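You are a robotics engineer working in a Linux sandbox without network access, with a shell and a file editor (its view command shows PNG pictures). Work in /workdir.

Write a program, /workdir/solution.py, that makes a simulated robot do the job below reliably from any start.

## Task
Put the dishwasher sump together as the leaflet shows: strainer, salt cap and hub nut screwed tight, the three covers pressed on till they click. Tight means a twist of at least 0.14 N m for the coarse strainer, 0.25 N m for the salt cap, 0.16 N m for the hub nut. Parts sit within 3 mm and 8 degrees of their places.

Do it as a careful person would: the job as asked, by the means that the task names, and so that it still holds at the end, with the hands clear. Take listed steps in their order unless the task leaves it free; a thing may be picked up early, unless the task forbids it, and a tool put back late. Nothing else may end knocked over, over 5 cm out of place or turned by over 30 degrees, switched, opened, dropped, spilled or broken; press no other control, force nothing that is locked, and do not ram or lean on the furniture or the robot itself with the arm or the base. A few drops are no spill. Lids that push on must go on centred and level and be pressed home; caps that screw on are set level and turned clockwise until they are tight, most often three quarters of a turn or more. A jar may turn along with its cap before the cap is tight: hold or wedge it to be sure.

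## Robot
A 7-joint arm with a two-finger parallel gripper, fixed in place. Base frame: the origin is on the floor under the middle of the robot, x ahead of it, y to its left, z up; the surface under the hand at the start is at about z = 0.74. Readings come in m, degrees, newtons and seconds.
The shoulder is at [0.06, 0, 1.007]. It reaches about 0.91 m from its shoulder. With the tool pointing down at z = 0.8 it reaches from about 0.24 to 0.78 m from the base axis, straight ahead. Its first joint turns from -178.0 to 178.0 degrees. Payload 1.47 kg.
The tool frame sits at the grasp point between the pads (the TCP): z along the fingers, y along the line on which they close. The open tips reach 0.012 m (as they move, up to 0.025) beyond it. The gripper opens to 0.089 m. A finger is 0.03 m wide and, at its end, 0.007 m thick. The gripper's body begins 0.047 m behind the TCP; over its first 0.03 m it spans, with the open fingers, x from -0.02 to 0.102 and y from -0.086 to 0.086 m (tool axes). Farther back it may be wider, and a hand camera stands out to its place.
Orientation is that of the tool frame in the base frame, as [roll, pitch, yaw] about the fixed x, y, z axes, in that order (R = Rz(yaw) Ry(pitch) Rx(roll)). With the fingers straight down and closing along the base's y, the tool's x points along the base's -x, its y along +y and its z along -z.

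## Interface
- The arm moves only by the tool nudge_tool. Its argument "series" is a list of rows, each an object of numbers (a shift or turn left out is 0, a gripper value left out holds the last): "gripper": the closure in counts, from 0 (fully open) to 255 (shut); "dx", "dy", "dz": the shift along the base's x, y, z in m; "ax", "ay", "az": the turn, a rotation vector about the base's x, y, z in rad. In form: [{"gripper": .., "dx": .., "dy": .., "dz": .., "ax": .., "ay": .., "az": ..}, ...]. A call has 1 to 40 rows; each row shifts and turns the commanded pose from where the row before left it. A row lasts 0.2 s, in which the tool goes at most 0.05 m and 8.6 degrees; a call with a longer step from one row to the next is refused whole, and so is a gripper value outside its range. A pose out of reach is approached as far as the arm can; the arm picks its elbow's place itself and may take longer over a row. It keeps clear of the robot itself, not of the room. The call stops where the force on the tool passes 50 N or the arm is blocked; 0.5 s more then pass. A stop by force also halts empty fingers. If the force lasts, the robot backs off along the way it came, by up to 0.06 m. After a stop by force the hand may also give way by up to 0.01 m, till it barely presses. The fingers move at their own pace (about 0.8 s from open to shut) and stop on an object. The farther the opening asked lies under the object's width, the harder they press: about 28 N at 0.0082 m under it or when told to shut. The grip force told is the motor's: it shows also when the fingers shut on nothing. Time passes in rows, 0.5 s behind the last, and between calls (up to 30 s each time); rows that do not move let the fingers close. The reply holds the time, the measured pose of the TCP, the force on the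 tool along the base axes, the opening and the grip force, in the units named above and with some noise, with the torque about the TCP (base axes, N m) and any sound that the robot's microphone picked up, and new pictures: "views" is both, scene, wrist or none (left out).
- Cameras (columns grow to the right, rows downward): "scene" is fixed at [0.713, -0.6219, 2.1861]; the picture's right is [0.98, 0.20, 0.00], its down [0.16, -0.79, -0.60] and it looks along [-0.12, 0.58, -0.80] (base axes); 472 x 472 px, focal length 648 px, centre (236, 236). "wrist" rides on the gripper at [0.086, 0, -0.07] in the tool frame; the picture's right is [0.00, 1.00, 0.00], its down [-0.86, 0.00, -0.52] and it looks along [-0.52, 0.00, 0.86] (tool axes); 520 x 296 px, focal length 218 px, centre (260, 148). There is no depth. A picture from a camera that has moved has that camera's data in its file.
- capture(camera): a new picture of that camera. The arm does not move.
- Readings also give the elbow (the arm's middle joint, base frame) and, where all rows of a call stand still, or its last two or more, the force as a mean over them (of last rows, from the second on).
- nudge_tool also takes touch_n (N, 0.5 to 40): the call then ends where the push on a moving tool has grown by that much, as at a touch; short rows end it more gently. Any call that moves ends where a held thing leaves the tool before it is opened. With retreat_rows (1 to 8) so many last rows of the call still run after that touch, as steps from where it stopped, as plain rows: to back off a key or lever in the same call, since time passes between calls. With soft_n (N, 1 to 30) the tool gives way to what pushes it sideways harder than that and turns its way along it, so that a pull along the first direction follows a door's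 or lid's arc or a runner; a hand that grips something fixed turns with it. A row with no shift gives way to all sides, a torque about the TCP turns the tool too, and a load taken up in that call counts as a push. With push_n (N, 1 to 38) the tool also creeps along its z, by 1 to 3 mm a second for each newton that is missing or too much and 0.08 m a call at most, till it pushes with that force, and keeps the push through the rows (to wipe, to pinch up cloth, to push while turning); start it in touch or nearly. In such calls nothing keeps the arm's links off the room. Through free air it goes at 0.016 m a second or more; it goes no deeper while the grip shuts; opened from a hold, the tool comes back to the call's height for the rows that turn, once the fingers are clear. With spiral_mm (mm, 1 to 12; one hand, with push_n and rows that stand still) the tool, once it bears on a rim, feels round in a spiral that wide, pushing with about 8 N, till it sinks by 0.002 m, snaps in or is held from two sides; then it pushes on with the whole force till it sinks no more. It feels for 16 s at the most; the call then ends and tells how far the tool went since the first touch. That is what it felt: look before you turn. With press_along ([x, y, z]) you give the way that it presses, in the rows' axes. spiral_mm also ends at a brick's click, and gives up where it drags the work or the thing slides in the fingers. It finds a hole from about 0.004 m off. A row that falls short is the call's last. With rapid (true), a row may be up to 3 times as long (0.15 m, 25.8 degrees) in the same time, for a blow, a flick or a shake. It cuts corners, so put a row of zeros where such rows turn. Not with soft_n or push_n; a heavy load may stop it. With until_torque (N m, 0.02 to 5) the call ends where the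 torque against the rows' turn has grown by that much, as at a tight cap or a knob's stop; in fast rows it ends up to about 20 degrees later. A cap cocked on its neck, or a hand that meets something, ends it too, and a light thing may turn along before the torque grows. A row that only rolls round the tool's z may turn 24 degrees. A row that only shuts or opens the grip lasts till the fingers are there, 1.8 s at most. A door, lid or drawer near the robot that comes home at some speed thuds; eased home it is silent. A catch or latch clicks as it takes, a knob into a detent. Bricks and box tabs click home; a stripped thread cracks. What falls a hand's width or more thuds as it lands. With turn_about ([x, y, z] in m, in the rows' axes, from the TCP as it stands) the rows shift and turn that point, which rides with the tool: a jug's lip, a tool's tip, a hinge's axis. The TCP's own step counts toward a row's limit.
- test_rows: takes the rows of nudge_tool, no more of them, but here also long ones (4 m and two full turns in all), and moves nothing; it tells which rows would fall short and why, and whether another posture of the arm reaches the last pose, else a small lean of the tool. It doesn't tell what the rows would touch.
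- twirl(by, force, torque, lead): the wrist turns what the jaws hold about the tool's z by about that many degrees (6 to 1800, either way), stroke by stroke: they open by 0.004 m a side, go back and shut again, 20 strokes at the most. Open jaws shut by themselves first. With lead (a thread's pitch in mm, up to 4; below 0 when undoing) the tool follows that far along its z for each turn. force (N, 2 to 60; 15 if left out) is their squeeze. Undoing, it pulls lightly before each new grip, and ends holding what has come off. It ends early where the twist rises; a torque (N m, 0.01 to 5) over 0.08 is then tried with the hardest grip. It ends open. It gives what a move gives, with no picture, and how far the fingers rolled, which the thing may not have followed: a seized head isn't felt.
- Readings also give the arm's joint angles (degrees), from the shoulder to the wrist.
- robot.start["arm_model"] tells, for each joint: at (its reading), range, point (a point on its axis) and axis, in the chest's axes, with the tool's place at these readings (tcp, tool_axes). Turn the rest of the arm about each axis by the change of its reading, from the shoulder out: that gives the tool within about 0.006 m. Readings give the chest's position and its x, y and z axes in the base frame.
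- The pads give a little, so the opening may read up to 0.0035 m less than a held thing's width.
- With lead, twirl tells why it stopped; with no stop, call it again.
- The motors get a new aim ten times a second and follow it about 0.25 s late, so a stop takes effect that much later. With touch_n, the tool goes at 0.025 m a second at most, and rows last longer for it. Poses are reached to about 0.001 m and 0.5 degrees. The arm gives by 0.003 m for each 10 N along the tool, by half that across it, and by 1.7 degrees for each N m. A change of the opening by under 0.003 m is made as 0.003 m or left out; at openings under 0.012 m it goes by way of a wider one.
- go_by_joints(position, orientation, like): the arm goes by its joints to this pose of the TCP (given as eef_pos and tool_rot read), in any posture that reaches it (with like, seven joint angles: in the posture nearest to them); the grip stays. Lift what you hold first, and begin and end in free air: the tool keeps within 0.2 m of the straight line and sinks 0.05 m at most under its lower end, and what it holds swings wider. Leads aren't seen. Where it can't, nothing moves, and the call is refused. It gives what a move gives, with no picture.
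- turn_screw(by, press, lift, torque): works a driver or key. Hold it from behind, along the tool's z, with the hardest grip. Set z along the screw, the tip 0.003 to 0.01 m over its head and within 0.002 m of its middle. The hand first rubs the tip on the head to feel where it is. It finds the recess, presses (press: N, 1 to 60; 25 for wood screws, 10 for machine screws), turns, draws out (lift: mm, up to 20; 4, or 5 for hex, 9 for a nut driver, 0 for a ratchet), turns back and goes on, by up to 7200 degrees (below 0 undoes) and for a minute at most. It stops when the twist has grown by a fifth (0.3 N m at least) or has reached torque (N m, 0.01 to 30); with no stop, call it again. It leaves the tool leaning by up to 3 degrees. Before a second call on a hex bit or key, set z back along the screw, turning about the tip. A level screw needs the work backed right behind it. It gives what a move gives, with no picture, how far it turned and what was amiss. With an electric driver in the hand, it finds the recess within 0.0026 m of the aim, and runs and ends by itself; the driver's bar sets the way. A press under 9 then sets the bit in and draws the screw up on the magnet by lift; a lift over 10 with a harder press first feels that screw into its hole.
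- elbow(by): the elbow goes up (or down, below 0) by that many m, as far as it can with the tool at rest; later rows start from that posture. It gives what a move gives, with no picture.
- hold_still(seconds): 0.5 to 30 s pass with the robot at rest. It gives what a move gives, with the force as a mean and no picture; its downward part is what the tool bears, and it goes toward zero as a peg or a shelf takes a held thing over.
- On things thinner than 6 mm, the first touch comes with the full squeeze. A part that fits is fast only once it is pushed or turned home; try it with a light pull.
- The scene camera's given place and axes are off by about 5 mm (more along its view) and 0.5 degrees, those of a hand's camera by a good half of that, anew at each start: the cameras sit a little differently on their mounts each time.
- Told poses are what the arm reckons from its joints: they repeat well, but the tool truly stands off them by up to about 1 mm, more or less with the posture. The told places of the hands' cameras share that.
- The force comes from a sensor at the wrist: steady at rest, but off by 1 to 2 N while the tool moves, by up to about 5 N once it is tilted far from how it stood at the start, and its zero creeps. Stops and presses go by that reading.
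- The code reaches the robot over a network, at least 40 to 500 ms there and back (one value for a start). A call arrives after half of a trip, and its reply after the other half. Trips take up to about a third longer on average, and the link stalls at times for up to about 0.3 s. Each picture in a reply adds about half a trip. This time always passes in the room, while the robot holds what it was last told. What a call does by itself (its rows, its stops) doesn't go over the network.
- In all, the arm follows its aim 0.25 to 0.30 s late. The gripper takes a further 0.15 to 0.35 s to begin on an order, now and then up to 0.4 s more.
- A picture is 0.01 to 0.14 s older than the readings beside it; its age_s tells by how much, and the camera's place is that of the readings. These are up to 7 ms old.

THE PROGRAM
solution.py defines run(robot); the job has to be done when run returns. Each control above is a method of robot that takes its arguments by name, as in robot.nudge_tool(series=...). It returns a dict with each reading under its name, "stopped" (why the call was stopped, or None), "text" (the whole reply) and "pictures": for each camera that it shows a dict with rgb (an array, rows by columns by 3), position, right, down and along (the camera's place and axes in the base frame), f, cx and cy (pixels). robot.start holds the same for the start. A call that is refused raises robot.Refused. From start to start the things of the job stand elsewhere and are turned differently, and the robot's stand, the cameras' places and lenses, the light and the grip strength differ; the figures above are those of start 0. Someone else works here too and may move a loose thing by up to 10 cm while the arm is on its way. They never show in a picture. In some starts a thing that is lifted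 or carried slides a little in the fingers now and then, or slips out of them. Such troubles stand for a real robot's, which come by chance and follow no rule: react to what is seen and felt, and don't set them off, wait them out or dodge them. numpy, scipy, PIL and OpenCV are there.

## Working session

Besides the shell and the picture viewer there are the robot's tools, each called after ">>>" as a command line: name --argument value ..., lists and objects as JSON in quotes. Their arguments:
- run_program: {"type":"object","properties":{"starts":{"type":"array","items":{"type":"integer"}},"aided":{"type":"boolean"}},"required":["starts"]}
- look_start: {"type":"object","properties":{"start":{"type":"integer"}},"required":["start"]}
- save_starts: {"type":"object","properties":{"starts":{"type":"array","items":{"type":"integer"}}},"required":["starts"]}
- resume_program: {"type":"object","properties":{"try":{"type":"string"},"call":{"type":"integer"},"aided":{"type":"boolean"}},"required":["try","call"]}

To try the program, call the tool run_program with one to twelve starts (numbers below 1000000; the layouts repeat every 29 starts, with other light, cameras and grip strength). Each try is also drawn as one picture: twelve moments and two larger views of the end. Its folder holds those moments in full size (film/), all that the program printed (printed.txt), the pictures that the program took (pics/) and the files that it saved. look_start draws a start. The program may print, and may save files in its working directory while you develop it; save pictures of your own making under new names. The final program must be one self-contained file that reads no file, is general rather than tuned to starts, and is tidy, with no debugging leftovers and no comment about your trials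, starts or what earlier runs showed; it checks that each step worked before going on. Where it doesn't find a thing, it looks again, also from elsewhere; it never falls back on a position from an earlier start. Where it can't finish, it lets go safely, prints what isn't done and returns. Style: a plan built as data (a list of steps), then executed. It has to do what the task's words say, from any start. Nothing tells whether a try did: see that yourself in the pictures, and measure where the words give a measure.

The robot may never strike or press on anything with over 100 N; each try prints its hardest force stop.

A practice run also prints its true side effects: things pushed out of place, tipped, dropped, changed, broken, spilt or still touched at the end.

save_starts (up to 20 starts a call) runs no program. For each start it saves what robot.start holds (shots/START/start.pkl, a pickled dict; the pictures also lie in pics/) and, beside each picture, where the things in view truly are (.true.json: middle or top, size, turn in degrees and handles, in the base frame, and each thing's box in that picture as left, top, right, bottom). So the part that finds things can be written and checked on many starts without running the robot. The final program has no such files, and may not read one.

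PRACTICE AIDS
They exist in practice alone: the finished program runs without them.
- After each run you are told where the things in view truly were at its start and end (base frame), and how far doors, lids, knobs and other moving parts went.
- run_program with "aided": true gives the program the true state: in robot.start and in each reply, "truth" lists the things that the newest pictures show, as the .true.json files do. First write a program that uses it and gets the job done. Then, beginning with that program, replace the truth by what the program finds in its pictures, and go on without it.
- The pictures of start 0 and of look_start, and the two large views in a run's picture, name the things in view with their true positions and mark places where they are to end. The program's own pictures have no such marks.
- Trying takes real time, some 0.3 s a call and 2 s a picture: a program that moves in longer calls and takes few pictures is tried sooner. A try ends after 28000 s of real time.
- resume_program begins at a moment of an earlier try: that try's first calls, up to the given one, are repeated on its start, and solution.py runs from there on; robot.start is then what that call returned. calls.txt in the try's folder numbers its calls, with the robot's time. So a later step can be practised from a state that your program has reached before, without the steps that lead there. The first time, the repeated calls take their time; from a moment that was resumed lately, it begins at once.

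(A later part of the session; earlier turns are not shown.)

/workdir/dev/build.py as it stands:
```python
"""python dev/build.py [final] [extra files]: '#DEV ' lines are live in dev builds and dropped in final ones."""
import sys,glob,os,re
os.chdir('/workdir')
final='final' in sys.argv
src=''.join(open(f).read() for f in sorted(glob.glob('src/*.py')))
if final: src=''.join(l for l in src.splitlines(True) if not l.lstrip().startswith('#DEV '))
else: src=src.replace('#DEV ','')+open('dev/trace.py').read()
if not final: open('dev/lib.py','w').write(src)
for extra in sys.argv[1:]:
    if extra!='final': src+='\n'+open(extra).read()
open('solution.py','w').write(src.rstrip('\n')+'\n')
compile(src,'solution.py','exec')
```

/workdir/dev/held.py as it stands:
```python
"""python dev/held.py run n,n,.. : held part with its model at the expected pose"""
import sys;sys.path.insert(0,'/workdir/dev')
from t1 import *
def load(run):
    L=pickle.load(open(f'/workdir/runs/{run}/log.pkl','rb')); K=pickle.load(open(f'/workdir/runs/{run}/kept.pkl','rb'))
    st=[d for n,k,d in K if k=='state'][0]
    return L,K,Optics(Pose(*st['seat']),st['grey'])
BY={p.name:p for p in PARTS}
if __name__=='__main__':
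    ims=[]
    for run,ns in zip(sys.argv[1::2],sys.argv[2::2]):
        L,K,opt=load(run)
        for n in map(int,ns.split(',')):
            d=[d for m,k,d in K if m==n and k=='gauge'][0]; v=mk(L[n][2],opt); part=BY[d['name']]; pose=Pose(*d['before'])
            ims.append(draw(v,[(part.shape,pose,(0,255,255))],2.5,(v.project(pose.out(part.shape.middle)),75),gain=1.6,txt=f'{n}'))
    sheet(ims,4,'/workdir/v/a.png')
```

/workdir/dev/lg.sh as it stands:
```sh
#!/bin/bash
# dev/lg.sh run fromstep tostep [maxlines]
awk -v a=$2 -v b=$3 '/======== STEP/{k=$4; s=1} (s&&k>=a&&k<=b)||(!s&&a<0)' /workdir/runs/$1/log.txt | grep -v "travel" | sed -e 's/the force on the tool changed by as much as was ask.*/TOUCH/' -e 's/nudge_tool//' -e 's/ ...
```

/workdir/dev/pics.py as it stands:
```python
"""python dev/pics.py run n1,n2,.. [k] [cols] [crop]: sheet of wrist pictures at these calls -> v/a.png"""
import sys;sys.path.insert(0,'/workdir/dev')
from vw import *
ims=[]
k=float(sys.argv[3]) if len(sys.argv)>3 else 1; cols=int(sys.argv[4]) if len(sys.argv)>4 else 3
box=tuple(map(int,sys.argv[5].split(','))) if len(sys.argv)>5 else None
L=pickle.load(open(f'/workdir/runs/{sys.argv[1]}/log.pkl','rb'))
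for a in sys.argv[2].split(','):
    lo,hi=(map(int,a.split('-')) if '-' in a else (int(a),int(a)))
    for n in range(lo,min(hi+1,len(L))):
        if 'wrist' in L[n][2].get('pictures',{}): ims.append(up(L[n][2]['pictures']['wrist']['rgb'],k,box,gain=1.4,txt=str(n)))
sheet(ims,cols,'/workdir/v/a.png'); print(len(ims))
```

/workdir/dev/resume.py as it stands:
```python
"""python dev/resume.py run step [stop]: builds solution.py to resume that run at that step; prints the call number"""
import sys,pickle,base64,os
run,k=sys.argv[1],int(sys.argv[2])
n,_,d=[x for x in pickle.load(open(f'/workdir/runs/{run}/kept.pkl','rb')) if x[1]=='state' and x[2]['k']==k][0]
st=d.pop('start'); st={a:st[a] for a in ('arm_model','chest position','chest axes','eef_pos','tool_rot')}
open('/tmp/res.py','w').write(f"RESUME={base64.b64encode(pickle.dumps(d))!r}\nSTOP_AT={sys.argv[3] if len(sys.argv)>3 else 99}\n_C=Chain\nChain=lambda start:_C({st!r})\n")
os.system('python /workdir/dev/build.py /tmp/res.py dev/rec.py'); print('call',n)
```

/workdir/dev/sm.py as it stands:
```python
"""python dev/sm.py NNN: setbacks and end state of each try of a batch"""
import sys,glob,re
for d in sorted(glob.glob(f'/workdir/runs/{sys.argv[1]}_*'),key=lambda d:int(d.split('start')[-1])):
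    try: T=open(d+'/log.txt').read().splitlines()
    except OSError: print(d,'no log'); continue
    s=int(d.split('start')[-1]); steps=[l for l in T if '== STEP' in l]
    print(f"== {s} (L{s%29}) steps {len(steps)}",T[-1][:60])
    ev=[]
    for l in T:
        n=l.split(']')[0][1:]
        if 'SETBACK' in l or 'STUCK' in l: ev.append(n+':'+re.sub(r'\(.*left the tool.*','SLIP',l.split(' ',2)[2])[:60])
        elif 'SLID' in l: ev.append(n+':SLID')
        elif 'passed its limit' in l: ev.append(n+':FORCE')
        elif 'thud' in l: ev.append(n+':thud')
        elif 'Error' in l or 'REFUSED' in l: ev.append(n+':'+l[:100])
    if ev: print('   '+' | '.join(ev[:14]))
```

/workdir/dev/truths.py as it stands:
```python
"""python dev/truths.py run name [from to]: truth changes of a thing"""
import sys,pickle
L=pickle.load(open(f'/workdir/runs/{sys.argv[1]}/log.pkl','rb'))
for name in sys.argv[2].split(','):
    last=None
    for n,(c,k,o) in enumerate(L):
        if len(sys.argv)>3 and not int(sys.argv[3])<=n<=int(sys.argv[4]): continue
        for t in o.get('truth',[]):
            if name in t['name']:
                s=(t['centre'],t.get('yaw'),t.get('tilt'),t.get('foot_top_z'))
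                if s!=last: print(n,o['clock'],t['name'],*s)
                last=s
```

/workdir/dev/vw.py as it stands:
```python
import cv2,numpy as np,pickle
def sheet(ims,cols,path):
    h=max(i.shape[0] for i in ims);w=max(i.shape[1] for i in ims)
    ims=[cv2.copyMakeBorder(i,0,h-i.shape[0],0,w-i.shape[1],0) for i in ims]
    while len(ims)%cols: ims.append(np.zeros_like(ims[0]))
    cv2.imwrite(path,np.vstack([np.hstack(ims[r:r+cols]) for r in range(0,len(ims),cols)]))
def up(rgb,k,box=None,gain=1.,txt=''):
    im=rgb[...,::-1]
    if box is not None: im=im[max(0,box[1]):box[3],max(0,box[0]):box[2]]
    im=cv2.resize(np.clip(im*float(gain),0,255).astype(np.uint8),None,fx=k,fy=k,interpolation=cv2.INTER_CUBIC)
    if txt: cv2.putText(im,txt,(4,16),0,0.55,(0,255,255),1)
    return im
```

>>> resume_program --try "039_start105" --call 274 --aided true

```text
start 105: the program ran to its end; ended at 876 s after 46 calls; force stops 0; side effects: none; picture: runs/040_start105/film.png
truly, at the start (base frame, m): dishwasher sump middle [0.548, 0.338, 0.811], turned -45.0 degrees; valve ball middle [0.364, 0.414, 0.762], turned -11.0 degrees; pump impeller middle [0.375, 0.269, 0.752], turned 159.0 degrees; mesh filter middle [0.288, 0.693, 0.765], turned 104.0 degrees; flood float middle [0.13, 0.51, 0.758], turned -130.0 degrees; salt cap seal middle [0.63, 0.093, 0.763], turned -45.0 degrees; bearing ring middle [0.689, 0.034, 0.763], turned -45.0 degrees; spray arm middle [0.799, 0.003, 0.761], turned 47.0 degrees; thrust washer middle [0.756, 0.101, 0.762], turned -45.0 degrees; valve cap middle [0.265, 0.584, 0.766], turned -46.0 degrees; pump cover middle [0.317, 0.53, 0.767], turned -46.0 degrees; coarse strainer middle [0.353, 0.211, 0.763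], turned -168.0 degrees; float dome middle [0.165, 0.446, 0.76], turned -146.0 degrees; salt cap middle [0.479, 0.142, 0.751], turned 22.0 degrees; hub nut middle [0.823, 0.203, 0.762], turned -28.0 degrees; sump parts board middle [0.321, 0.526, 0.748], turned -46.0 degrees
truly, at the end (base frame, m): dishwasher sump middle [0.548, 0.338, 0.811], turned -45.0 degrees; mesh filter middle [0.442, 0.374, 0.797], turned 80.0 degrees; flood float middle [0.661, 0.311, 0.789], turned -134.0 degrees; salt cap seal middle [0.583, 0.233, 0.78], turned -38.0 degrees; spray arm middle [0.572, 0.364, 0.856], turned -44.0 degrees; thrust washer middle [0.572, 0.363, 0.866], turned -20.0 degrees; valve cap middle [0.519, 0.451, 0.792], turned -68.0 degrees; pump cover middle [0.507, 0.297, 0.794], turned -98.0 degrees; coarse strainer middle [0.442, 0.373, 0.807], turned 131.0 degrees; float dome middle [0.661, 0.31, 0.798], turned 170.0 degrees; salt cap middle [0.583, 0.232, 0.793], turned 9.0 degrees; hub nut middle [0.825, 0.205, 0.762], turned -29.0 degrees; sump leaflet middle [0.757, 0.528, 0.873], turned -43.0 degrees; sump parts board middle [0.321, 0.526, 0.748], turned -46.0 degrees; spray arm board middle [0.75, 0.11, 0.752], turned -46.0 degrees; dishtowel middle [0.439, 0.731, 0.768], its own corners [[0.395, 0.714, 0.741], [0.373, 0.779, 0.766], [0.362, 0.744, 0.768], [0.551, 0.675, 0.754]], 16% lying open
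```

```bash
cd /workdir; dev/lg.sh 040_start105 -1 20 60 | cut -c1-330 | grep -v "gauge\|plan\|close look\|gripped\|lifted"
```

```text
[0] ======== STEP 10 bearing ring clock 761.50
[10] sump now 0.82 [-0.5 -0.6 -0.] 0.05
[12] {'touch_n': 4} -> [572.2 363.5 885.4] F [0.3, -0.5, 0.4] Tz -0.01 w 37.50 27.60 [] row 12: TOUCH
[12] down bearing ring 88.84 [0.5 -0.4] [0.3 -0.5 0.4]
[13] {'push_n': 8, 'spiral_mm': 3} -> [571.9 362.3 858.9] F [-0.15, -1.31, 3.45] Tz -0.01 w 37.50 27.60 ['the tool went since the first touch: [-0.0003, -0.0015, -0.0263]'] row 5: it sank an
[14] down bearing ring 64.54 [0.3 -1.3] [0.5 0.1 0.1]
[17] sump now 0.82 [-0.1 -0.3 -0.] -0.02
[17] ON SEAT bearing ring 0.79 0.79 [0.2 -0.3 63.5] 1.83
[17] ======== STEP 11 spray arm clock 796.90
[27] sump now 0.83 [0.1 -0.1 0.] -0.19
[29] down spray arm 70.15 [1.5 -0.3] [3.2 -0.5 0.]
[32] sump now 0.79 [-0. -0.2 0.] -0.02
[32] ON SEAT spray arm 0.77 0.77 [0.1 -0.4 69.7] 0.77
[32] ======== STEP 12 thrust washer clock 832.10
[41] sump now 0.81 [-0.3 0.4 -0.] 0.15
[43] down thrust washer 94.53 [-0.2 -0.2] [0.5 0.1 0.2]
[46] sump now 0.83 [0.1 0.2 -0.] 0.02
[46] ON SEAT thrust washer 0.76 0.47 [0.7 -0.5 88.5] 1.31
[46] ======== STEP 13 hub nut clock 875.60
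[46] wall 109.13 cpu 19.85 MB 144.04 pics 13
```

```bash
cd /workdir; python dev/resume.py 039_start88 4 14
```

```text
call 89
```

>>> resume_program --try "039_start88" --call 89 --aided true

```text
start 88: the program ran to its end; ended at 1265 s after 451 calls; force stops 0; side effects: none; picture: runs/041_start88/film.png
truly, at the start (base frame, m): dishwasher sump middle [0.614, 0.269, 0.811], turned -47.0 degrees; valve ball middle [0.46, 0.552, 0.762], turned -20.0 degrees; pump impeller middle [0.396, 0.259, 0.758], turned 139.0 degrees; mesh filter middle [0.468, 0.14, 0.759], turned -3.0 degrees; flood float middle [0.186, 0.406, 0.751], turned 32.0 degrees; salt cap seal middle [0.713, 0.014, 0.763], turned -48.0 degrees; bearing ring middle [0.768, -0.047, 0.763], turned -48.0 degrees; spray arm middle [0.838, -0.129, 0.761], turned 59.0 degrees; thrust washer middle [0.839, 0.016, 0.762], turned -48.0 degrees; valve cap middle [0.325, 0.501, 0.766], turned -45.0 degrees; pump cover middle [0.378, 0.448, 0.767], turned -45.0 degrees; coarse strainer middle [0.477, 0.438, 0.78], turned -138.0 degrees; float dome middle [0.235, 0.513, 0.76], turned -145.0 degrees; salt cap middle [0.908, 0.067, 0.763], turned 69.0 degrees; hub nut middle [0.857, 0.189, 0.762], turned -137.0 degrees; sump parts board middle [0.381, 0.445, 0.748], turned -45.0 degrees
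truly, at the end (base frame, m): dishwasher sump middle [0.613, 0.267, 0.811], turned -48.0 degrees; mesh filter middle [0.51, 0.308, 0.797], turned 10.0 degrees; flood float middle [0.725, 0.234, 0.789], turned 0.0 degrees; salt cap seal middle [0.644, 0.16, 0.78], turned -27.0 degrees; spray arm middle [0.639, 0.291, 0.856], turned -48.0 degrees; thrust washer middle [0.639, 0.29, 0.866], turned -21.0 degrees; valve cap middle [0.591, 0.382, 0.792], turned -70.0 degrees; pump cover middle [0.57, 0.228, 0.794], turned -70.0 degrees; coarse strainer middle [0.509, 0.308, 0.807], turned -148.0 degrees; float dome middle [0.725, 0.233, 0.798], turned 161.0 degrees; salt cap middle [0.643, 0.16, 0.793], turned -144.0 degrees; hub nut middle [0.855, 0.186, 0.762], turned -136.0 degrees; sump parts board middle [0.381, 0.445, 0.748], turned -45.0 degrees
salt cap: it cannot be taken from above
spray arm: the fingers met something
hub nut: it is not to be seen
hub nut: it is not to be seen
hub nut: it is not to be seen
hub nut: it is not to be seen
hub nut: it is not to be seen
hub nut: it is not to be seen
hub nut: it is not to be seen
hub nut: it is not to be seen
Stopped, as the hub nut could not be fitted. Not done: hub nut.
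```

```bash
cd /workdir; python dev/sm.py 041; dev/lg.sh 041_start88 -1 5 40 | cut -c1-200 | grep -v "gauge\|plan\|close look\|gripped\|lifted"; tail -1 runs/041_start88/log.txt
```

```text
== 88 (L1) steps 10 [450] wall 964.62 cpu 58.28 MB 372.27 pics 167
   117:salt cap it cannot be taken from above | 171:spray arm the fingers met something | 186:[186]    REFUSED go_by_joints it found no way there; nothing moved | 260:hub nut it is not to be seen | 283:hub nut it is not to be seen | 306:hub nut it is not to be seen | 329:hub nut it is not to be seen | 352:hub nut it is not to be seen | 375:hub nut it is not to be seen | 425:hub nut it is not to be seen | 448:hub nut it is not to be seen | 448:the hub nut could not be fitted
[0] ======== STEP 4 float dome clock 262.80
[9] sump now 0.68 [-0.3 0.5 0.] -0.37
[11] {'touch_n': 4} -> [721.7 235.5 823.7] F [0.2, 0.1, 0.0] Tz 0.02 w 52.80 27.40 [] row 18: TOUCH
[11] down float dome 6.06 [-0.2 0.] [0.2 0.1 0.]
[12] {'push_n': 8, 'spiral_mm': 3} -> [724.1 237.5 818.5] F [-0.34, -0.16, 7.37] Tz 0.01 w 52.80 27.60 ['the tool went since the first touch: [0.0019, 0.0015, -0.001]'] 
[13] {'touch_n': 4} -> [724.1 237.3 818.7] F [-3.23, -3.14, 11.69] Tz 0.02 w 52.80 28.00 [] row 4: TOUCH
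[13] down float dome 1.05 [2.1 1.7] [-3.2 -3.1 11.7]
[19] {'touch_n': 4} -> [723.4 247.3 846.5] F [-0.2, -0.4, 1.0] Tz 0.03 w 3.60 0.10 [] row 17: TOUCH
[20] push -0.60 [-0.6 -0.3 3.3] []
[21] push -0.70 [-1.9 -0.8 5.7] []
[22] push -0.90 [-2.4 -1.1 9.] []
[23] push -1.00 [-3.5 -1.5 11.5] []
[24] push -1.10 [-3. -0.6 13.3] []
[25] push -1.40 [-2.4 -0.5 16.1] []
[26] push -1.60 [-2.5 -0.4 17.9] []
[27] {} -> [723.2 247.5 844.2] F [-4.2, -1.43, 19.87] Tz -0.02 w 0.00 21.40 ['heard: snap'] 
[27] push -2.30 [-4.2 -1.4 19.9] ['snap']
[29] {} -> [724.3 242.4 873.9] F [-0.2, 0.0, 0.1] Tz 0.02 w 4.00 0.00 [] row 3: the held thing left the tool; the commanded pose is 
[30] sump now 0.67 [0.4 0.7 0.] 0.51
[30] ON SEAT float dome 0.74 0.32 [1.3 0.9 -0.8] 3.17
[30] ======== STEP 5 valve cap clock 335.90
[40] sump now 0.53 [0.3 -1.6 0.] 0.14
[42] {'touch_n': 4} -> [588.4 382.6 808.9] F [-0.3, -0.3, 0.7] Tz 0.02 w 35.60 27.60 [] row 15: TOUCH
[42] down valve cap 1.11 [0.5 0.7] [-0.3 -0.3 0.7]
[43] push -0.10 [-1.9 -1.6 4.5] []
[44] push -0.10 [-2. -2.2 7.1] []
[45] push -0.20 [-2.5 -1.8 9.4] []
[46] {} -> [588.1 382.3 808.1] F [-4.62, -3.18, 12.6] Tz -0.01 w 35.60 27.10 ['heard: snap'] 
[450] wall 964.62 cpu 58.28 MB 372.27 pics 167
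```

```bash
cd /workdir; dev/lg.sh 041_start88 13 20 50 | cut -c1-200; echo; dev/lg.sh 041_start88 8 9 45 | cut -c1-170; grep "seen hub nut" runs/039_start88/log.txt
```

```text
[226] ======== STEP 13 hub nut clock 863.10
[226] plan hub nut lean 30.00 [-13. -0. 28.9] 0.13 50.00
[228] close look hub nut 0.80 [-0.1 0.6 7.7] 3.28 0.00
[233] board 1.31 1.61 [-2.6 0.7 -0.] 0.13
[233] seen hub nut 0.45 [853.2 186.2 752.1] 0.00
[233] plan hub nut lean 30.00 [-13. -0. 28.9] 0.09 50.00
[235] close look hub nut 0.80 [0.6 0.1 7.3] 2.90 0.00
[240] board 1.59 1.59 [-0. 0.1 -0.] 0.01
[240] seen hub nut 0.31 [853.4 186.3 752.1] 0.00
[260] seen hub nut 0.42 [853.5 186.4 751.9] 0.00
[260] SETBACK hub nut it is not to be seen
[283] seen hub nut 0.42 [853.4 186.5 752.] 0.00
[283] SETBACK hub nut it is not to be seen
[306] seen hub nut 0.41 [853.4 186.4 752.] 0.00
[306] SETBACK hub nut it is not to be seen
[329] seen hub nut 0.41 [853.3 186.5 752.] 0.00
[329] SETBACK hub nut it is not to be seen
[352] seen hub nut 0.42 [853.4 186.6 751.9] 0.00
[352] SETBACK hub nut it is not to be seen
[375] seen hub nut 0.41 [853.2 186.5 752.] 0.00
[375] SETBACK hub nut it is not to be seen
[398] seen hub nut 0.42 [853.3 186.5 752.] 0.00
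[398] plan hub nut lean 30.00 [-13. 0. 28.9] 0.13 50.00
[400] close look hub nut 0.82 [0.3 -0. 7.7] 3.31 0.00
[405] board 1.56 1.58 [-0.1 0.1 -0.] 0.08
[405] seen hub nut 0.17 [853. 186.6 752.1] 0.00
[425] seen hub nut 0.30 [853.4 186.5 752.] 0.00
[425] SETBACK hub nut it is not to be seen
[448] seen hub nut 0.28 [853.3 186.5 751.9] 0.00
[448] SETBACK hub nut it is not to be seen
[448] STUCK the hub nut could not be fitted
[450] wall 964.62 cpu 58.28 MB 372.27 pics 167

[100] ======== STEP 8 salt cap clock 477.40
[100] plan salt cap lean 45.00 [-15.8 -0. 25.4] 0.10 70.00
[103] close look salt cap 0.69 [-0.3 0.9 0.2] 0.00 0.00
[106] gripped [-0.4 -0.9 0.3] 56.00 56.00 27.80 [-0.1 0. 0.1]
[106] gauge salt cap 0.60 [0.9 0. -0.2] [0. -0. 1.4] 
[107] lifted True [0.2 0. -0.2]
[110] gauge salt cap 0.84 [2.4 -0.2 -0.8] [-0.2 2.7 5.3] other 
[110] sump now 0.74 [1.2 -0.3 0.] -0.02
[112] {'touch_n': 4} -> [641.3 166.1 821.3] F [0.7, 0.4, 1.3] Tz 0.02 w 56.00 27.90 [] row 5: TOUCH
[112] down salt cap 16.27 [1. 1.] [0.7 0.4 1.3]
[113] {'push_n': 8, 'spiral_mm': 3} -> [638.5 165. 820.5] F [-0.47, -1.0, 7.39] Tz -0.11 w 56.00 28.40 ['the tool went since the first touch: [-0.0027, -0.0008, -0.0005]'
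[114] {'touch_n': 4} -> [638.3 164.9 820.4] F [-0.1, -0.1, 1.2] Tz 0.01 w 56.00 27.30 [] row 4: TOUCH
[114] down salt cap 15.48 [-1.8 -0.6] [-0.1 -0.1 1.2]
[117] SETBACK salt cap it cannot be taken from above
[120] sump now 0.74 [-1.8 -1.3 0.] -0.82
[120] ON SEAT salt cap 0.84 0.84 [0.3 -0.1 14.4] 3.68
[124] ON SEAT salt cap 0.76 0.76 [-0.2 0.4 12.2] 0.46
[124] plan salt cap lean 0.46 [0. 0. 24.6] 0.15 70.00
[127] close look salt cap 0.81 [-0.3 0.3 -0.7] 2.47 0.46
[130] gripped [0.2 1. 0.7] 55.60 56.00 27.60 [0.1 1.6 1.3]
[130] gauge salt cap 0.68 [0.5 0.2 0.1] [-0. 0. -0.] 
[131] twirl {'by': 720, 'force': 20, 'torque': 0.38, 'lead': 2} -> [644.5 160. 810.] F [-0.33, -0.16, -0.09] Tz 0.04 w 69.20 0.00 ['fingers rolled: 720.0', 'strokes: 6'] 
[131] twirled 6.40 [-0.3 -0.2 -0.1]
[132] twirl {'by': 720, 'force': 20, 'torque': 0.38, 'lead': 2} -> [644.2 159.1 810.1] F [0.2, 0.17, -0.01] Tz 0.02 w 68.80 0.00 ['fingers rolled: 205.0', 'strokes: 4', '
[132] twirled 6.50 [0.2 0.2 -0.]
[135] sump now 0.68 [-1.5 0.4 0.] -0.24
[135] ON SEAT salt cap 0.80 0.80 [-0.6 -0.4 3.] 3.62
[135] ======== STEP 9 coarse strainer clock 633.10
[135] plan coarse strainer lean 0.00 [0. 0. 69.5] 0.00 47.40
[138] close look coarse strainer 0.63 [-0.5 -1.2 -0.3] 0.00 0.00
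[141] gripped [-0.3 0.1 0.3] 32.00 33.40 28.10 [0.1 0.2 0.]
[141] gauge coarse strainer 0.68 [-0.4 -0.1 0.2] [0. 0.1 -0.] 
[142] lifted True [-0.3 0.1 -0.2]
[145] gauge coarse strainer 0.71 [0.2 0.1 0.6] [0. 0.5 -0.1] 
[145] sump now 0.77 [0.2 -0.9 0.] -0.02
[147] {'touch_n': 4} -> [507.4 307.1 852.6] F [-0.3, 0.1, 0.3] Tz 0.04 w 32.00 28.20 [] row 21: TOUCH
[147] down coarse strainer 3.86 [-0.6 -0.3] [-0.3 0.1 0.3]
[148] twirl {'by': 720, 'force': 20, 'torque': 0.27, 'lead': 4} -> [509. 307.9 849.1] F [0.13, -0.12, -0.13] Tz 0.02 w 47.20 0.00 ['fingers rolled: 320.0', 'strokes: 4', 
[148] twirled 0.36 [0.1 -0.1 -0.1]
[151] sump now 0.77 [0.8 0.5 0.] -0.05
[151] ON SEAT coarse strainer 0.65 0.65 [0. -0.6 0.6] 1.25
[25] seen hub nut 0.69 [855.  189.  751.9] 0.00
```

```bash
cd /workdir; python dev/truths.py 041_start88 "hub nut" 0 240 | cut -c1-200; python dev/pics.py 041_start88 228,230,233,235 2 2; grep -h "close look hub nut" runs/03[3-9]*/log.txt | cut -d' ' -f6- | tr '\n' ';'
```

```text
0 262.8 hub nut [0.857, 0.189, 0.762] -137.0 0 [0.752, 0.772]
56 389.6 hub nut [0.855, 0.186, 0.762] -136.0 0 [0.752, 0.772]
3
0.38 [ 1.6 -0.3 -0. ] 0.00 0.00;0.84 [-0.1 -0.4  0.1] 1.17 0.27;0.80 [ 3.4 -3.2  2.7] 30.72 28.53;0.70 [-0.  -0.4  3.3] 32.48 25.28;0.88 [-0.6  0.9 -1.1] 0.48 0.25;0.83 [-0.5  1.8  0. ] 0.00 0.00;0.72 [ 0.1  0.1 -0. ] 0.00 0.00;0.83 [-0.3 -0.3 -0. ] 0.00 0.00;0.72 [-1.2 -0.4  0. ] 0.00 0.00;0.84 [-0.5 -0.9  0.3] 0.82 0.18;0.86 [-0.6  0.1 -0.1] 0.00 0.00;0.79 [-1.2  0.4 -0. ] 0.00 0.00;0.71 [-0.7  0.6 -0. ] 0.00 0.00;0.94 [ 0.  -0.9 -0.5] 0.31 0.11;0.66 [ 0.3 -0.2 -0. ] 0.00 0.00;0.86 [-0.6  0.4 -0.2] 0.95 0.19;0.79 [ 0.   0.1 -0.1] 0.00 0.00;0.63 [-0.7  0.6 -0.1] 0.00 0.00;0.81 [-1.3 -0.2  0.8] 0.62 0.15;0.81 [-0.4 -1.8 -0.1] 0.00 0.00;0.82 [3.  2.5 0. ] 0.00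 0.00;0.80 [ 1.2  0.3 11.9] 0.00 0.00;0.83 [ 1.3  0.1 11.8] 0.00 0.00;0.79 [ 0.6 -0.3  5.6] 1.09 0.00;0.88 [-0.2 -0.1 -0.4] 0.14 0.16;
```

View /workdir/v/a.png

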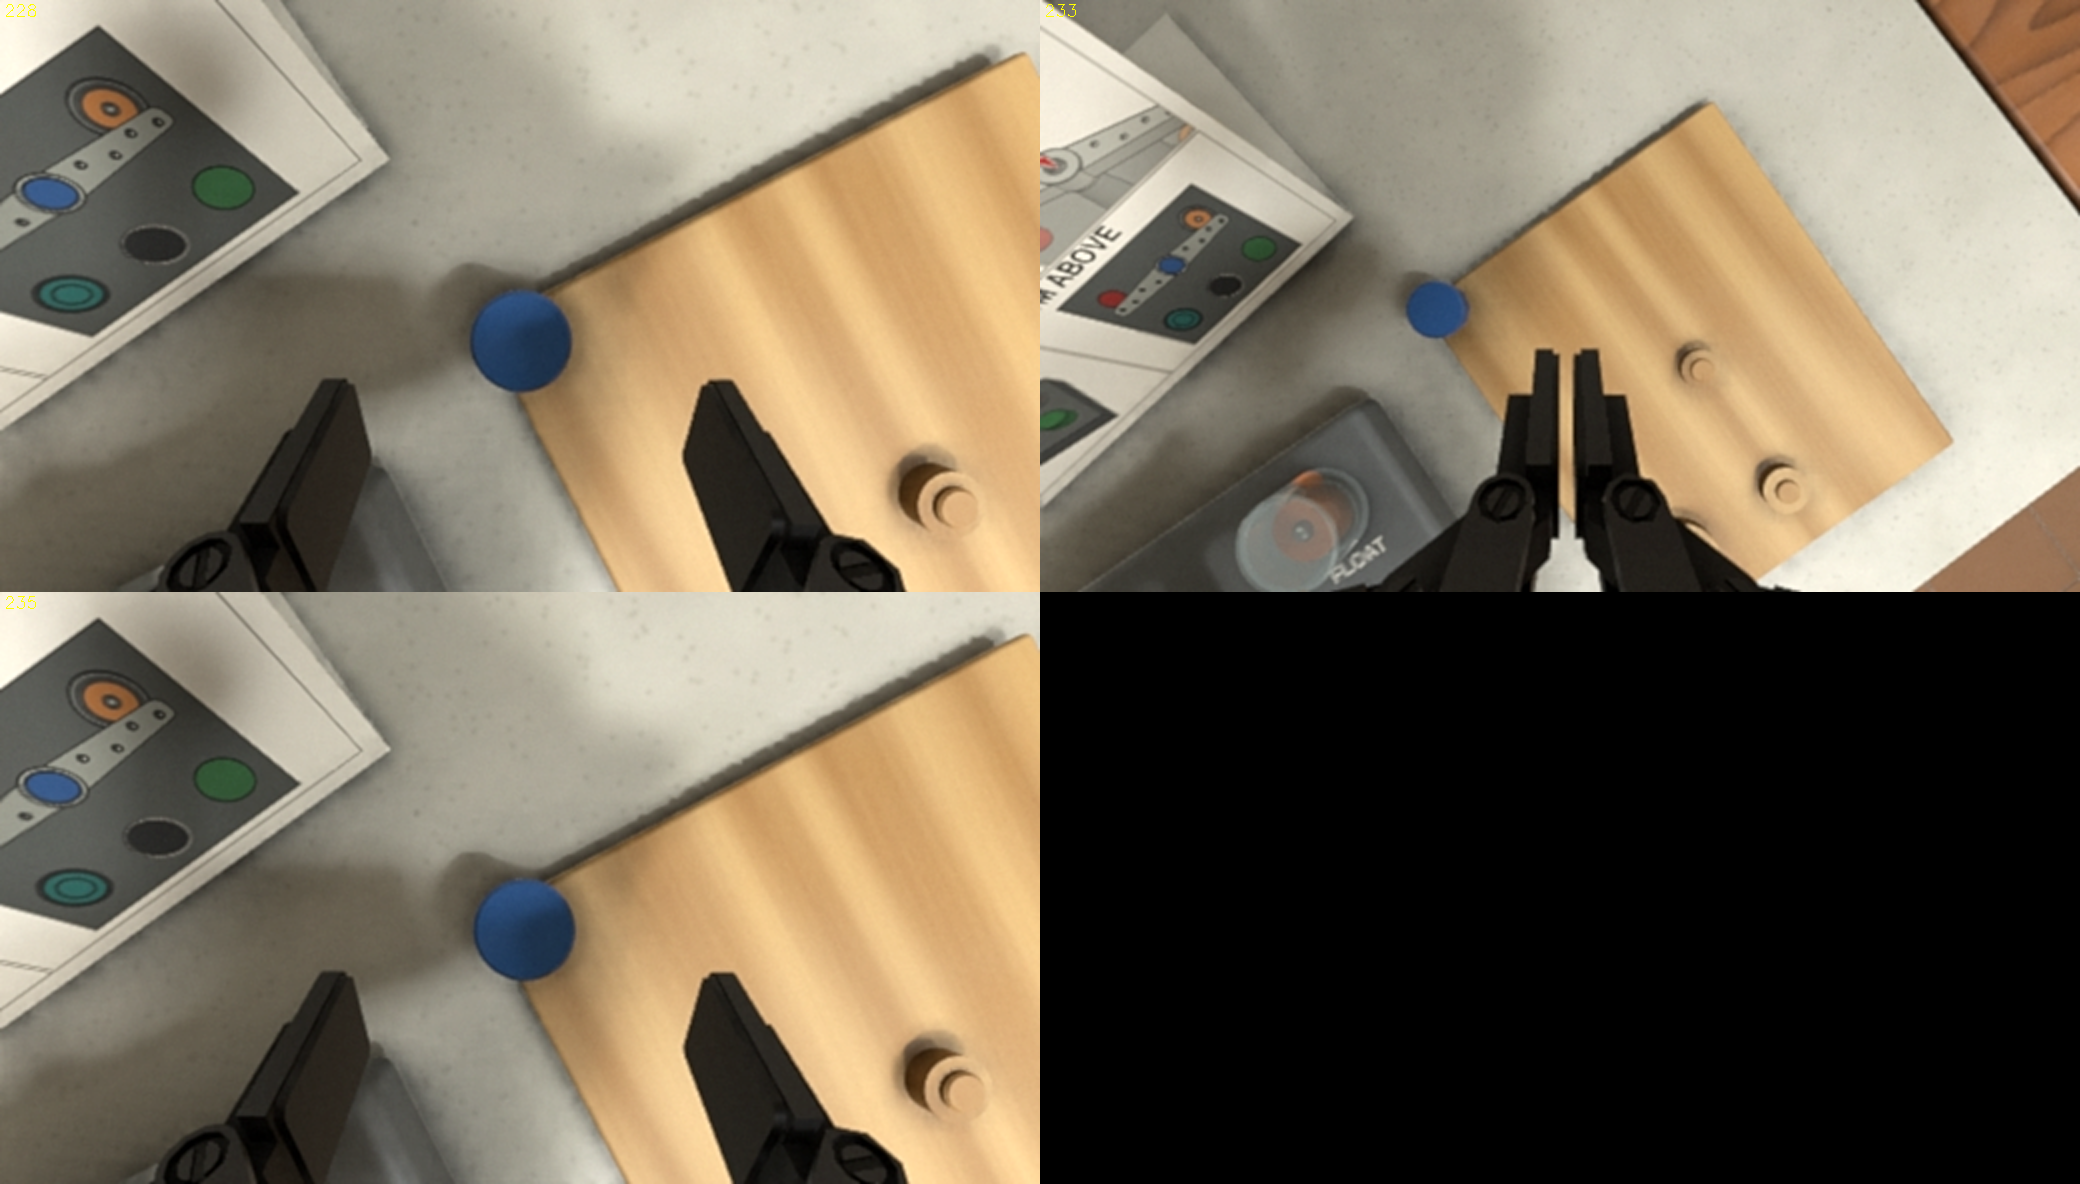

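```bash
cd /workdir; sed -n 1,100p src/b_shapes.py; cat dev/closelooks.py dev/rings.py
```

```text
# ------------------------------------------------------------------ shapes
# A shape gives, in its own frame, its distance to points and the edges that an eye sees of it:
# rows of point, tangent, weight and polarity (1: brighter inside a ring, -1: outside, 0: unknown).

def edge_rows(points, tangents, weight=1.0, polarity=0.0):
    n = len(points)
    return np.column_stack([points, np.broadcast_to(tangents, (n, 3)), np.full(n, weight), np.full(n, polarity)])


def ring_edges(radius, z, weight=1.0, polarity=0.0, centre=(0, 0), pitch=2.5 * MM):
    a = np.linspace(0, 2 * np.pi, max(12, int(2 * np.pi * radius / pitch)), endpoint=False)
    c, s, zero = np.cos(a), np.sin(a), np.zeros_like(a)
    points = np.column_stack([centre[0] + radius * c, centre[1] + radius * s, zero + z])
    return edge_rows(points, np.column_stack([-s, c, zero]), weight, polarity)


def line_edges(a, b, weight=1.0, polarity=0.0, pitch=2.5 * MM):
    a, b = np.asarray(a, float), np.asarray(b, float)
    n = max(1, int(np.linalg.norm(b - a) / pitch))
    return edge_rows(a + (np.arange(n)[:, None] + 0.5) / n * (b - a), unit(b - a), weight, polarity)


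def outline_edges(corners, weight=1.0, polarity=0.0, pitch=2.5 * MM):
    return np.vstack([line_edges(a, b, weight, polarity, pitch) for a, b in zip(corners, np.roll(corners, -1, 0))])


def rectangle(half_x, half_y, z):
    return np.array([[-half_x, -half_y, z], [half_x, -half_y, z], [half_x, half_y, z], [-half_x, half_y, z]])


def box_distance(points, low, high):
    d = np.maximum(np.asarray(low) - points, points - np.asarray(high))
    return np.linalg.norm(np.maximum(d, 0), axis=-1) + np.minimum(d.max(-1), 0)


class Lathe:
    """A body of revolution about z. Its profile runs from the foot, round the outside, to the top."""
    CELL, PAD = 0.25 * MM, 40 * MM
    least_tilt = 9

    def __init__(self, profile, rings=(), skin_from=0, vanes=None):
        self.profile = np.array(profile, float) * MM
        self.radius, self.height = self.profile.max(0)
        self.middle, self.foot = Z * self.height / 2, self.profile[self.profile[:, 1] == 0, 0].max()
        self.hub, self.thin, self.extent = self, bool(self.height < 6 * MM), np.hypot(self.radius, self.height / 2)
        rims = np.vstack([self.profile, np.reshape(vanes or (), (-1, 2)) * MM])
        self.hull = np.vstack([ring_edges(r, z, pitch=4 * MM)[:, :3] for r, z in rims if r > 0.4 * self.radius or not z])
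        self.rings = np.vstack([ring_edges(r * MM, z * MM, *more) for r, z, *more in rings] or [np.zeros((0, 8))])
        size = np.array([self.height + 2 * self.PAD, 2 * (self.radius + self.PAD)]) / self.CELL
        solid = np.zeros(size.astype(int), np.uint8)
        for side in (1, -1):
            corners = (self.profile * [side, 1] + [self.radius + self.PAD, self.PAD]) / self.CELL
            cv2.fillPoly(solid, [corners.round().astype(np.int32)], 1)
        self.field = (cv2.distanceTransform(1 - solid, cv2.DIST_L2, 5) - cv2.distanceTransform(solid, cv2.DIST_L2, 5)) * self.CELL
        inside = np.random.default_rng(0).uniform([-self.radius, -self.radius, skin_from * MM], [self.radius, self.radius, self.height], (1500, 3))
        self.skin = inside[Lathe.distance(self, inside) < -1.2 * MM][:20]

    def distance(self, points):
        r, z = np.hypot(points[..., 0], points[..., 1]), points[..., 2]
        row = np.clip((z + self.PAD) / self.CELL + 0.5, 0, self.field.shape[0] - 1).astype(int)
        column = np.minimum((r + self.radius + self.PAD) / self.CELL + 0.5, self.field.shape[1] - 1).astype(int)
        return np.maximum(self.field[row, column], np.maximum(r - self.radius, np.abs(z - self.height / 2) - self.height / 2))

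    def limbs(self, eye):
        """The lines along which the flanks turn away from the eye."""
        lines = [np.zeros((0, 8))]
        for (r0, z0), (r1, z1) in zip(self.profile, self.profile[1:]):
            if z1 - z0 < 5 * MM:
                continue
            cosine = (r0 + (r1 - r0) / (z1 - z0) * (eye[2] - z0)) / max(np.hypot(eye[0], eye[1]), 1e-9)
            if abs(cosine) < 1:
                for side in (1, -1):
                    a = np.arctan2(eye[1], eye[0]) + side * np.arccos(cosine)
                    out = np.array([np.cos(a), np.sin(a), 0])
                    lines.append(line_edges(r0 * out + z0 * Z, r1 * out + z1 * Z))
        return np.vstack(lines)

    def in_sight(self, points, eye):
        steps = np.array([1.5, 3, 5, 7.5, 10, 13, 16, 20, 24, 28, 33, 38, 44, 50])[:, None, None] * MM
        return self.distance(points + steps * unit(eye - points)).min(0) > -0.55 * MM

    def edges(self, eye):
        rows = np.vstack([self.rings, self.limbs(eye)])
        return rows[self.in_sight(rows[:, :3], eye)]

    def topples(self):
        """The tilts, other than upright, at which it can lie."""
        outline = np.vstack([self.profile, self.profile * [-1, 1]])
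        outline = outline[ConvexHull(outline).vertices]
        sides = np.roll(outline, -1, 0) - outline
        most = 180 if len(self.profile) > 4 else 90
        return [tilt for side in sides if np.linalg.norm(side) > 12 * MM and 45 < (tilt := heading(side) % 360) <= most]


class Ball(Lathe):
    least_tilt = 180

    def __init__(self, radius):
        super().__init__([(radius * np.sin(a), radius * (1 - np.cos(a))) for a in np.linspace(0, np.pi, 13)])
import pickle,glob,sys,re,numpy as np
M={};bad=[]
for b in sys.argv[1:]:
  for d in sorted(glob.glob(f'/workdir/runs/{b}_*')):
    L=pickle.load(open(d+'/log.pkl','rb'))
    for l in open(d+'/log.txt'):
        m=re.match(r'\[(\d+)\] close look (.*?) (-?\d\.\d+) \[(.*)\] ([\d.]+) ([\d.]+)',l)
        if not m: continue
        n=int(m[1]); t=next((t for t in L[n][2].get('truth',[]) if t['name']==m[2]),None)
        if not t or float(m[3])<0.25: continue
        if abs(t['tilt']-float(m[5]))>6 and 'ball' not in m[2] and not ('mesh' in m[2] or 'float'==m[2][-5:]) or ('mesh' in m[2] or 'float'==m[2][-5:]) and min(abs(t['tilt']-float(m[5])),abs(180-t['tilt']-float(m[5])))>6: bad.append((d[-11:],n,m[2],m[3],m[5],t['tilt']))
        else: M.setdefault(m[2],[]).append(float(m[3]))
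for k,v in M.items(): print(k,len(v),np.sort(v)[:6].round(2),np.median(v))
for b in bad: print(b)
"""python dev/rings.py runs: refine ring radii/heights from the close look and first in-hand picture of standing parts"""
import sys;sys.path.insert(0,'/workdir/dev')
from held import *
class One:
    def __init__(s,shape,rows): s.shape,s.rows=shape,rows
    def edges(s,eye): return s.rows[s.shape.in_sight(s.rows[:,:3],eye)]
inst={}
for run in sys.argv[1:]:
    L,K,opt=load(run)
    for n,k,d in K:
        if k!='gauge' or L[n][1].get('series',[{}])[0].get('gripper')!=255: continue
        t=[t for t in L[n][2]['truth'] if t['name']==d['name']]
        if not t or t[0]['tilt']>1: continue
        pose=Pose(*d['before']); floor=t[0]['foot_top_z'][0]
        if floor>0.77: continue
        vs=[mk(L[m][2],opt) for m in range(n-3,n+1) if 'wrist' in L[m][2].get('pictures',{})]
        inst.setdefault(d['name'],[]).append((vs,Pose(np.array([*pose.p[:2],floor]),swing(pose.axis,Z)@pose.R),t[0]['size']))
for name,I in inst.items():
    sh=BY[name].shape
    if not len(sh.rings) or name=='spray arm': continue
    rz=np.unique(np.round(np.column_stack([np.hypot(*sh.rings[:,:2].T),sh.rings[:,2]])*1e4),axis=0)/1e4; rz0=rz.copy(); m=len(rz)
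    P=[p for _,p,_ in I]
    for reach in (4,3,3,2,2,2):
        A=[];b=[];W=[];idx=[]
        for i,(vs,_,_) in enumerate(I):
            for v in vs:
                for j,(r,z) in enumerate(rz):
                    one=One(sh,ring_edges(r,z)); rows=one.edges(P[i].into(v.camera.p))
                    if not len(rows): continue
                    loc=v.camera.into(P[i].out(rows[:,:3])); keep_=v.look_up(v.open,v.pixels(loc))>0
                    off,w,J=edge_equations(v,one,P[i],P[i].p,reach)
                    if not len(off): continue
                    rad=unit(rows[keep_,:3]*[1,1,0])@P[i].R.T
                    a=np.zeros((len(off),2*m+2*len(I))); a[:,2*j]=(J[:,:3]*rad).sum(1); a[:,2*j+1]=J[:,2]; a[:,2*m+2*i:2*m+2*i+2]=J[:,:2]
                    A.append(a);b.append(off);W.append(w);idx.append(np.full(len(off),j))
        A,b,W,idx=map(np.concatenate,(A,b,W,idx)); x=np.zeros(A.shape[1]); st=np.r_[np.tile([1/1e-3**2,1/0.1e-3**2],m),np.full(2*len(I),1/1e-3**2)]
        s0=np.r_[(rz-rz0).ravel(),np.zeros(2*len(I))]
        for _ in range(4):
            w=W/(1+((b-A@x)/(0.3*reach))**2); x=np.linalg.solve((A.T*w)@A+np.diag(st),(A.T*w)@b-st*s0)
        rz=rz+x[:2*m].reshape(-1,2); P=[p.shifted([*x[2*m+2*i:2*m+2*i+2],0]) for i,p in enumerate(P)]
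    print(name,len(I),I[0][2],' '.join(f'({a[0]*1e3:.1f},{a[1]*1e3:.1f})->({c[0]*1e3:.1f},{c[1]*1e3:.1f}) q{np.mean(W[idx==j]*(abs(b[idx==j])<.7)) if (idx==j).any() else 0:.2f}' for j,(a,c) in enumerate(zip(rz0,rz))))
```

```bash
cd /workdir; cat src/d_vision.py
```

```text
# ------------------------------------------------------------------ pictures

def tip_reach(opening):
    """How far the fingertips stand beyond the TCP: they swing on links 55 mm long."""
    return np.sqrt(0.055 ** 2 - (opening / 2 - 0.009) ** 2) - 0.030


def finger_blocks(opening):
    """The corners of four convex blocks that hold the fingers and their links, in the tool frame."""
    tip, blocks = tip_reach(opening), []
    for side in (1, -1):
        for rows in (((0, 0, 7, 15), (-14, 0, 10.5, 15), (-45, 0, 14, 15)), ((-42, 0, 16, 15), (-55, 0, 23, 16), (-85, -10, 30, 16))):
            blocks.append(np.array([[i * half * MM, side * (opening / 2 + y * MM), tip + z * MM]
                                    for z, inner, outer, half in rows for y in (inner, outer) for i in (1, -1)]))
    return blocks


@dataclass
class Optics:
    """What is learnt about a camera: its true seat in its told frame, and how it shows the sump's grey."""
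    seat: Pose = field(default_factory=lambda: Pose(np.zeros(3)))
    grey: np.ndarray = field(default_factory=lambda: np.full(3, 75.0))


class View:
    """A picture with its camera."""
    OPPONENT = np.array([[1 / 3, 1 / 3, 1 / 3], [0.799, 0.122, -0.921], [-0.602, 0.993, -0.391]], np.float32)

    def __init__(self, picture, optics, tool=None, opening=None):
        self.optics, self.tool = optics, tool
        self.told = Pose(np.array(picture["position"], float), np.column_stack([picture[k] for k in ("right", "down", "along")]))
        self.f, self.centre = picture["f"], np.array([picture["cx"], picture["cy"]]) - 0.5
        self.rgb = cv2.GaussianBlur(np.asarray(picture["rgb"], np.float32), (0, 0), 0.6)
        balanced = ((self.rgb + 2) / (optics.grey + 2)).astype(np.float32)
        self.signal = balanced @ self.OPPONENT.T * np.float32([1, 1.2, 2])
        self.colour = np.dstack([self.signal[..., 0], np.log(cv2.GaussianBlur(balanced, (0, 0), 0.7)) @ self.OPPONENT[1:].T])
        self.open = np.zeros(self.rgb.shape[:2], np.uint8)
        self.open[3:-3, 3:-3] = 1
        self.maps, self.seated = {}, (None, None)
        if tool is not None:
            for block in finger_blocks(opening):
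                self.cover(tool.out(block))

    @property
    def camera(self):
        if self.seated[0] is not self.optics.seat:
            self.seated = self.optics.seat, self.told @ self.optics.seat
        return self.seated[1]

    def pixels(self, local):
        return local[..., :2] / np.maximum(local[..., 2:], 0.01) * self.f + self.centre

    def project(self, points):
        return self.pixels(self.camera.into(points))

    def cover(self, points):
        """Rules out the part of the picture that the convex hull of these points hides."""
        hull = cv2.convexHull(self.project(points).round().astype(np.int32))
        cv2.fillConvexPoly(self.open, hull, 0)
        cv2.polylines(self.open, [hull], True, 0, 7)
        self.maps = {}

    def look_up(self, image, uv):
        column = np.clip(uv[..., 0] + 0.5, 0, image.shape[1] - 1).astype(np.intp)
        return image[np.clip(uv[..., 1] + 0.5, 0, image.shape[0] - 1).astype(np.intp), column]

    def shows(self, points):
        return self.look_up(self.open, self.project(points)) > 0

    def grain(self, blur):
        """Per pixel: cosine and sine of twice the edge's direction, times how distinct the edge is; and 1 if in sight."""
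        if blur not in self.maps:
            soft = cv2.GaussianBlur(self.signal, (0, 0), 0.6)
            gy, gx = np.gradient(soft, axis=(0, 1)) / (soft[..., :1] + 0.27)
            power = (gx * gx + gy * gy).sum(2) + 0.014 ** 2
            maps = np.dstack([(gx * gx - gy * gy).sum(2) / power, (2 * gx * gy).sum(2) / power, np.ones_like(power)])
            self.maps[blur] = (cv2.GaussianBlur(maps, (0, 0), blur) if blur else maps) * self.open[..., None]
        return self.maps[blur]

    def likeness(self, paint):
        """Per pixel: how well its colour suits the paint; and 1 if in sight."""
        if paint not in self.maps:
            self.maps[paint] = np.dstack([paint.likeness(self.colour) * self.open, self.open]).astype(np.float16)
        return self.maps[paint]

    def trace(self, shape, pose):
        """The shape's edges here: points in the camera's frame, normals in the picture, weights and polarities."""
        camera = self.camera
        rows = shape.edges(pose.into(camera.p))
        local = camera.into(pose.out(rows[:, :3]))
        along = self.pixels(local + 1e-4 * rows[:, 3:6] @ (camera.R.T @ pose.R).T) - self.pixels(local)
        return local, unit(along[:, ::-1] * [-1, 1]), rows[:, 6], rows[:, 7]

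    def nearest_edges(self, uv, normals, polarity, reach):
        """For each point, the distance along its normal to the likeliest edge, and that edge's contrast."""
        t = span(reach + 1, 0.5)
        at = (uv[:, None] + t[:, None] * normals[:, None]).astype(np.float32)
        line = cv2.remap(self.signal, at[..., 0], at[..., 1], cv2.INTER_CUBIC, borderMode=cv2.BORDER_REPLICATE)
        change, t = line[:, 2:] - line[:, :-2], t[1:-1]
        slope = np.where(polarity[:, None] == 0, np.linalg.norm(change, axis=2), -polarity[:, None] * change[..., 0])
        before, here, after = slope[:, :-2], slope[:, 1:-1], slope[:, 2:]
        contrast = np.where((here >= before) & (here > after), np.maximum(here, 0), 0) / (line[..., 0].mean(1)[:, None] + 0.27)
        best = np.argmax(np.sqrt(contrast) * np.exp(-(t[1:-1] / reach) ** 2), 1)
        pick = np.arange(len(uv)), best
        finer = 0.5 * (before[pick] - after[pick]) / np.minimum(before[pick] - 2 * here[pick] + after[pick], -1e-6)
        return t[1:-1][best] + 0.5 * np.clip(finer, -1, 1), contrast[pick]


def facing(views, point, most):
    """The views that show the point best."""
    near = [view for view in views if view.camera.into(point)[2] > 0.03 and view.shows(point + 0.02 * grid([-1, 1], [-1, 1], [0])).sum() > 1]
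    return sorted(near, key=lambda view: np.linalg.norm(view.camera.p - point))[:most]


def match(views, shape, pose, shifts, play=0.0):
    """How well the shape's edges show in the views (up to 1), for each shift of its pose, give or take play."""
    total, seen, whole = np.zeros(len(shifts)), np.zeros(len(shifts)), 1e-9
    for view in views:
        local, normals, weight, _ = view.trace(shape, pose)
        if len(local):
            local, (nx, ny), weight = (a[..., ::1 + len(local) // 64] for a in (local.T, normals.T, weight))
            blur = min(4, round(2 * play * view.f / max(local[2].mean(), 0.05)) / 2)
            found = view.look_up(view.grain(blur), view.pixels(np.float32(local.T) + np.float32(shifts @ view.camera.R)[:, None]))
            total += (found[..., 0] @ (weight * (nx * nx - ny * ny)) + found[..., 1] @ (weight * 2 * nx * ny)) * np.sqrt(1 + (blur / 2.5) ** 2)
            seen += found[..., 2] @ weight
            whole = max(whole, weight.sum())
    return total / np.maximum(seen, 0.8 * np.clip(len(views), 1, 2) * whole)


def tinted(views, paint, points, shifts):
    """The share of the points that show the paint in the views, for each shift of them."""
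    found = np.zeros((len(shifts), 2))
    for view in views:
        camera = view.camera
        uv = view.pixels(np.float32(camera.into(points)) + np.float32(shifts @ camera.R)[:, None])
        found += view.look_up(view.likeness(paint), uv).mean(1, dtype=np.float32)
    return found[:, 0] / np.maximum(found[:, 1], 0.5)


def search(views, shape, poses, shifts, play=0.0):
    """The best shift of each pose, as (match, pose), the best first."""
    found = []
    for pose in poses:
        score = match(views, shape, pose, shifts, play)
        found.append((float(score.max()), pose.shifted(shifts[score.argmax()])))
    return sorted(found, key=lambda item: -item[0])


def edge_equations(view, shape, pose, pivot, reach):
    """Offsets to the picture's edges in pixels, their weights, and how they change as the shape
    shifts and turns about the pivot (base axes) or the camera does (its own axes)."""
    local, normals, weight, polarity = view.trace(shape, pose)
    keep = view.look_up(view.open, view.pixels(local)) > 0
    if not keep.any():
        return np.zeros(0), np.zeros(0), np.zeros((0, 12))
    local, normals, weight, polarity = local[keep], normals[keep], weight[keep], polarity[keep]
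    offset, contrast = view.nearest_edges(view.pixels(local), normals, polarity, reach)
    slope = view.f / local[:, 2:] * np.column_stack([normals, -(normals * local[:, :2]).sum(1) / local[:, 2]])
    camera = view.camera
    pull = slope @ camera.R.T
    rows = np.hstack([pull, np.cross(camera.out(local) - pivot, pull), -slope, -np.cross(local, slope)])
    return offset, weight * contrast ** 2 / (contrast ** 2 + 0.025 ** 2), rows


def fit(views, shape, start, leeway, axes=np.eye(3), reaches=(4, 3, 2, 2, 1.5, 1.5), optics=None):
    """Moves the shape from its start onto the pictures' edges. The leeway is how far it may be off, in
    mm along and degrees about the given axes. With optics, the camera's seat is fitted as well."""
    sigma = np.concatenate([np.multiply(leeway[:3], MM), np.radians(leeway[3:]), [3 * MM] * 3, np.radians([0.4] * 3)])
    n = 12 if optics else 6
    frame = np.kron(np.eye(4), axes)
    frame[6:, 6:] = np.eye(6)
    middle = getattr(shape, "middle", np.zeros(3))
    pose, state = start, np.zeros(12)
    if optics:
        state[6:] = np.concatenate([optics.seat.p, rotation_vector(optics.seat.R)])
    for reach in reaches if views else ():
        offset, weight, rows = (np.concatenate(a) for a in zip(*(edge_equations(v, shape, pose, pose.out(middle), reach) for v in views)))
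        rows, step, stiffness = (rows @ frame)[:, :n], np.zeros(n), 1 / np.maximum(sigma[:n], 1e-7) ** 2
        for _ in range(4):
            w = weight / (1 + ((offset - rows @ step) / (0.3 * reach)) ** 2)
            step = np.linalg.solve((rows.T * w) @ rows + np.diag(stiffness), (rows.T * w) @ offset - stiffness * state[:n])
        state[:n] += step
        R = spin(axes @ state[3:6]) @ start.R
        pose = Pose(start.out(middle) + axes @ state[:3] - R @ middle, R)
        if optics:
            optics.seat = Pose(state[6:9].copy(), spin(state[9:]))
    return pose


def agreement(views, shape, pose, least=0.5):
    """The share of the shape's edges that lie on an edge in the views; it suffers if less than the least is in sight."""
    hits, seen, whole = 0.0, 0.0, 1e-9
    for view in views:
        local, normals, weight, polarity = view.trace(shape, pose)
        uv = view.pixels(local)
        if len(uv):
            offset, contrast = view.nearest_edges(uv, normals, polarity, 2)
            grain = view.look_up(view.grain(0), uv + offset[:, None] * normals)
            nx, ny = normals.T
            aligned = grain[:, 0] * (nx * nx - ny * ny) + grain[:, 1] * 2 * nx * ny
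            hits += weight @ (np.exp(-(offset / 1.1) ** 2) * (contrast > 0) * np.clip(1.3 * aligned, 0, 1))
            seen += weight @ grain[:, 2]
            whole = max(whole, weight.sum())
    return hits / max(seen, least * whole)
```

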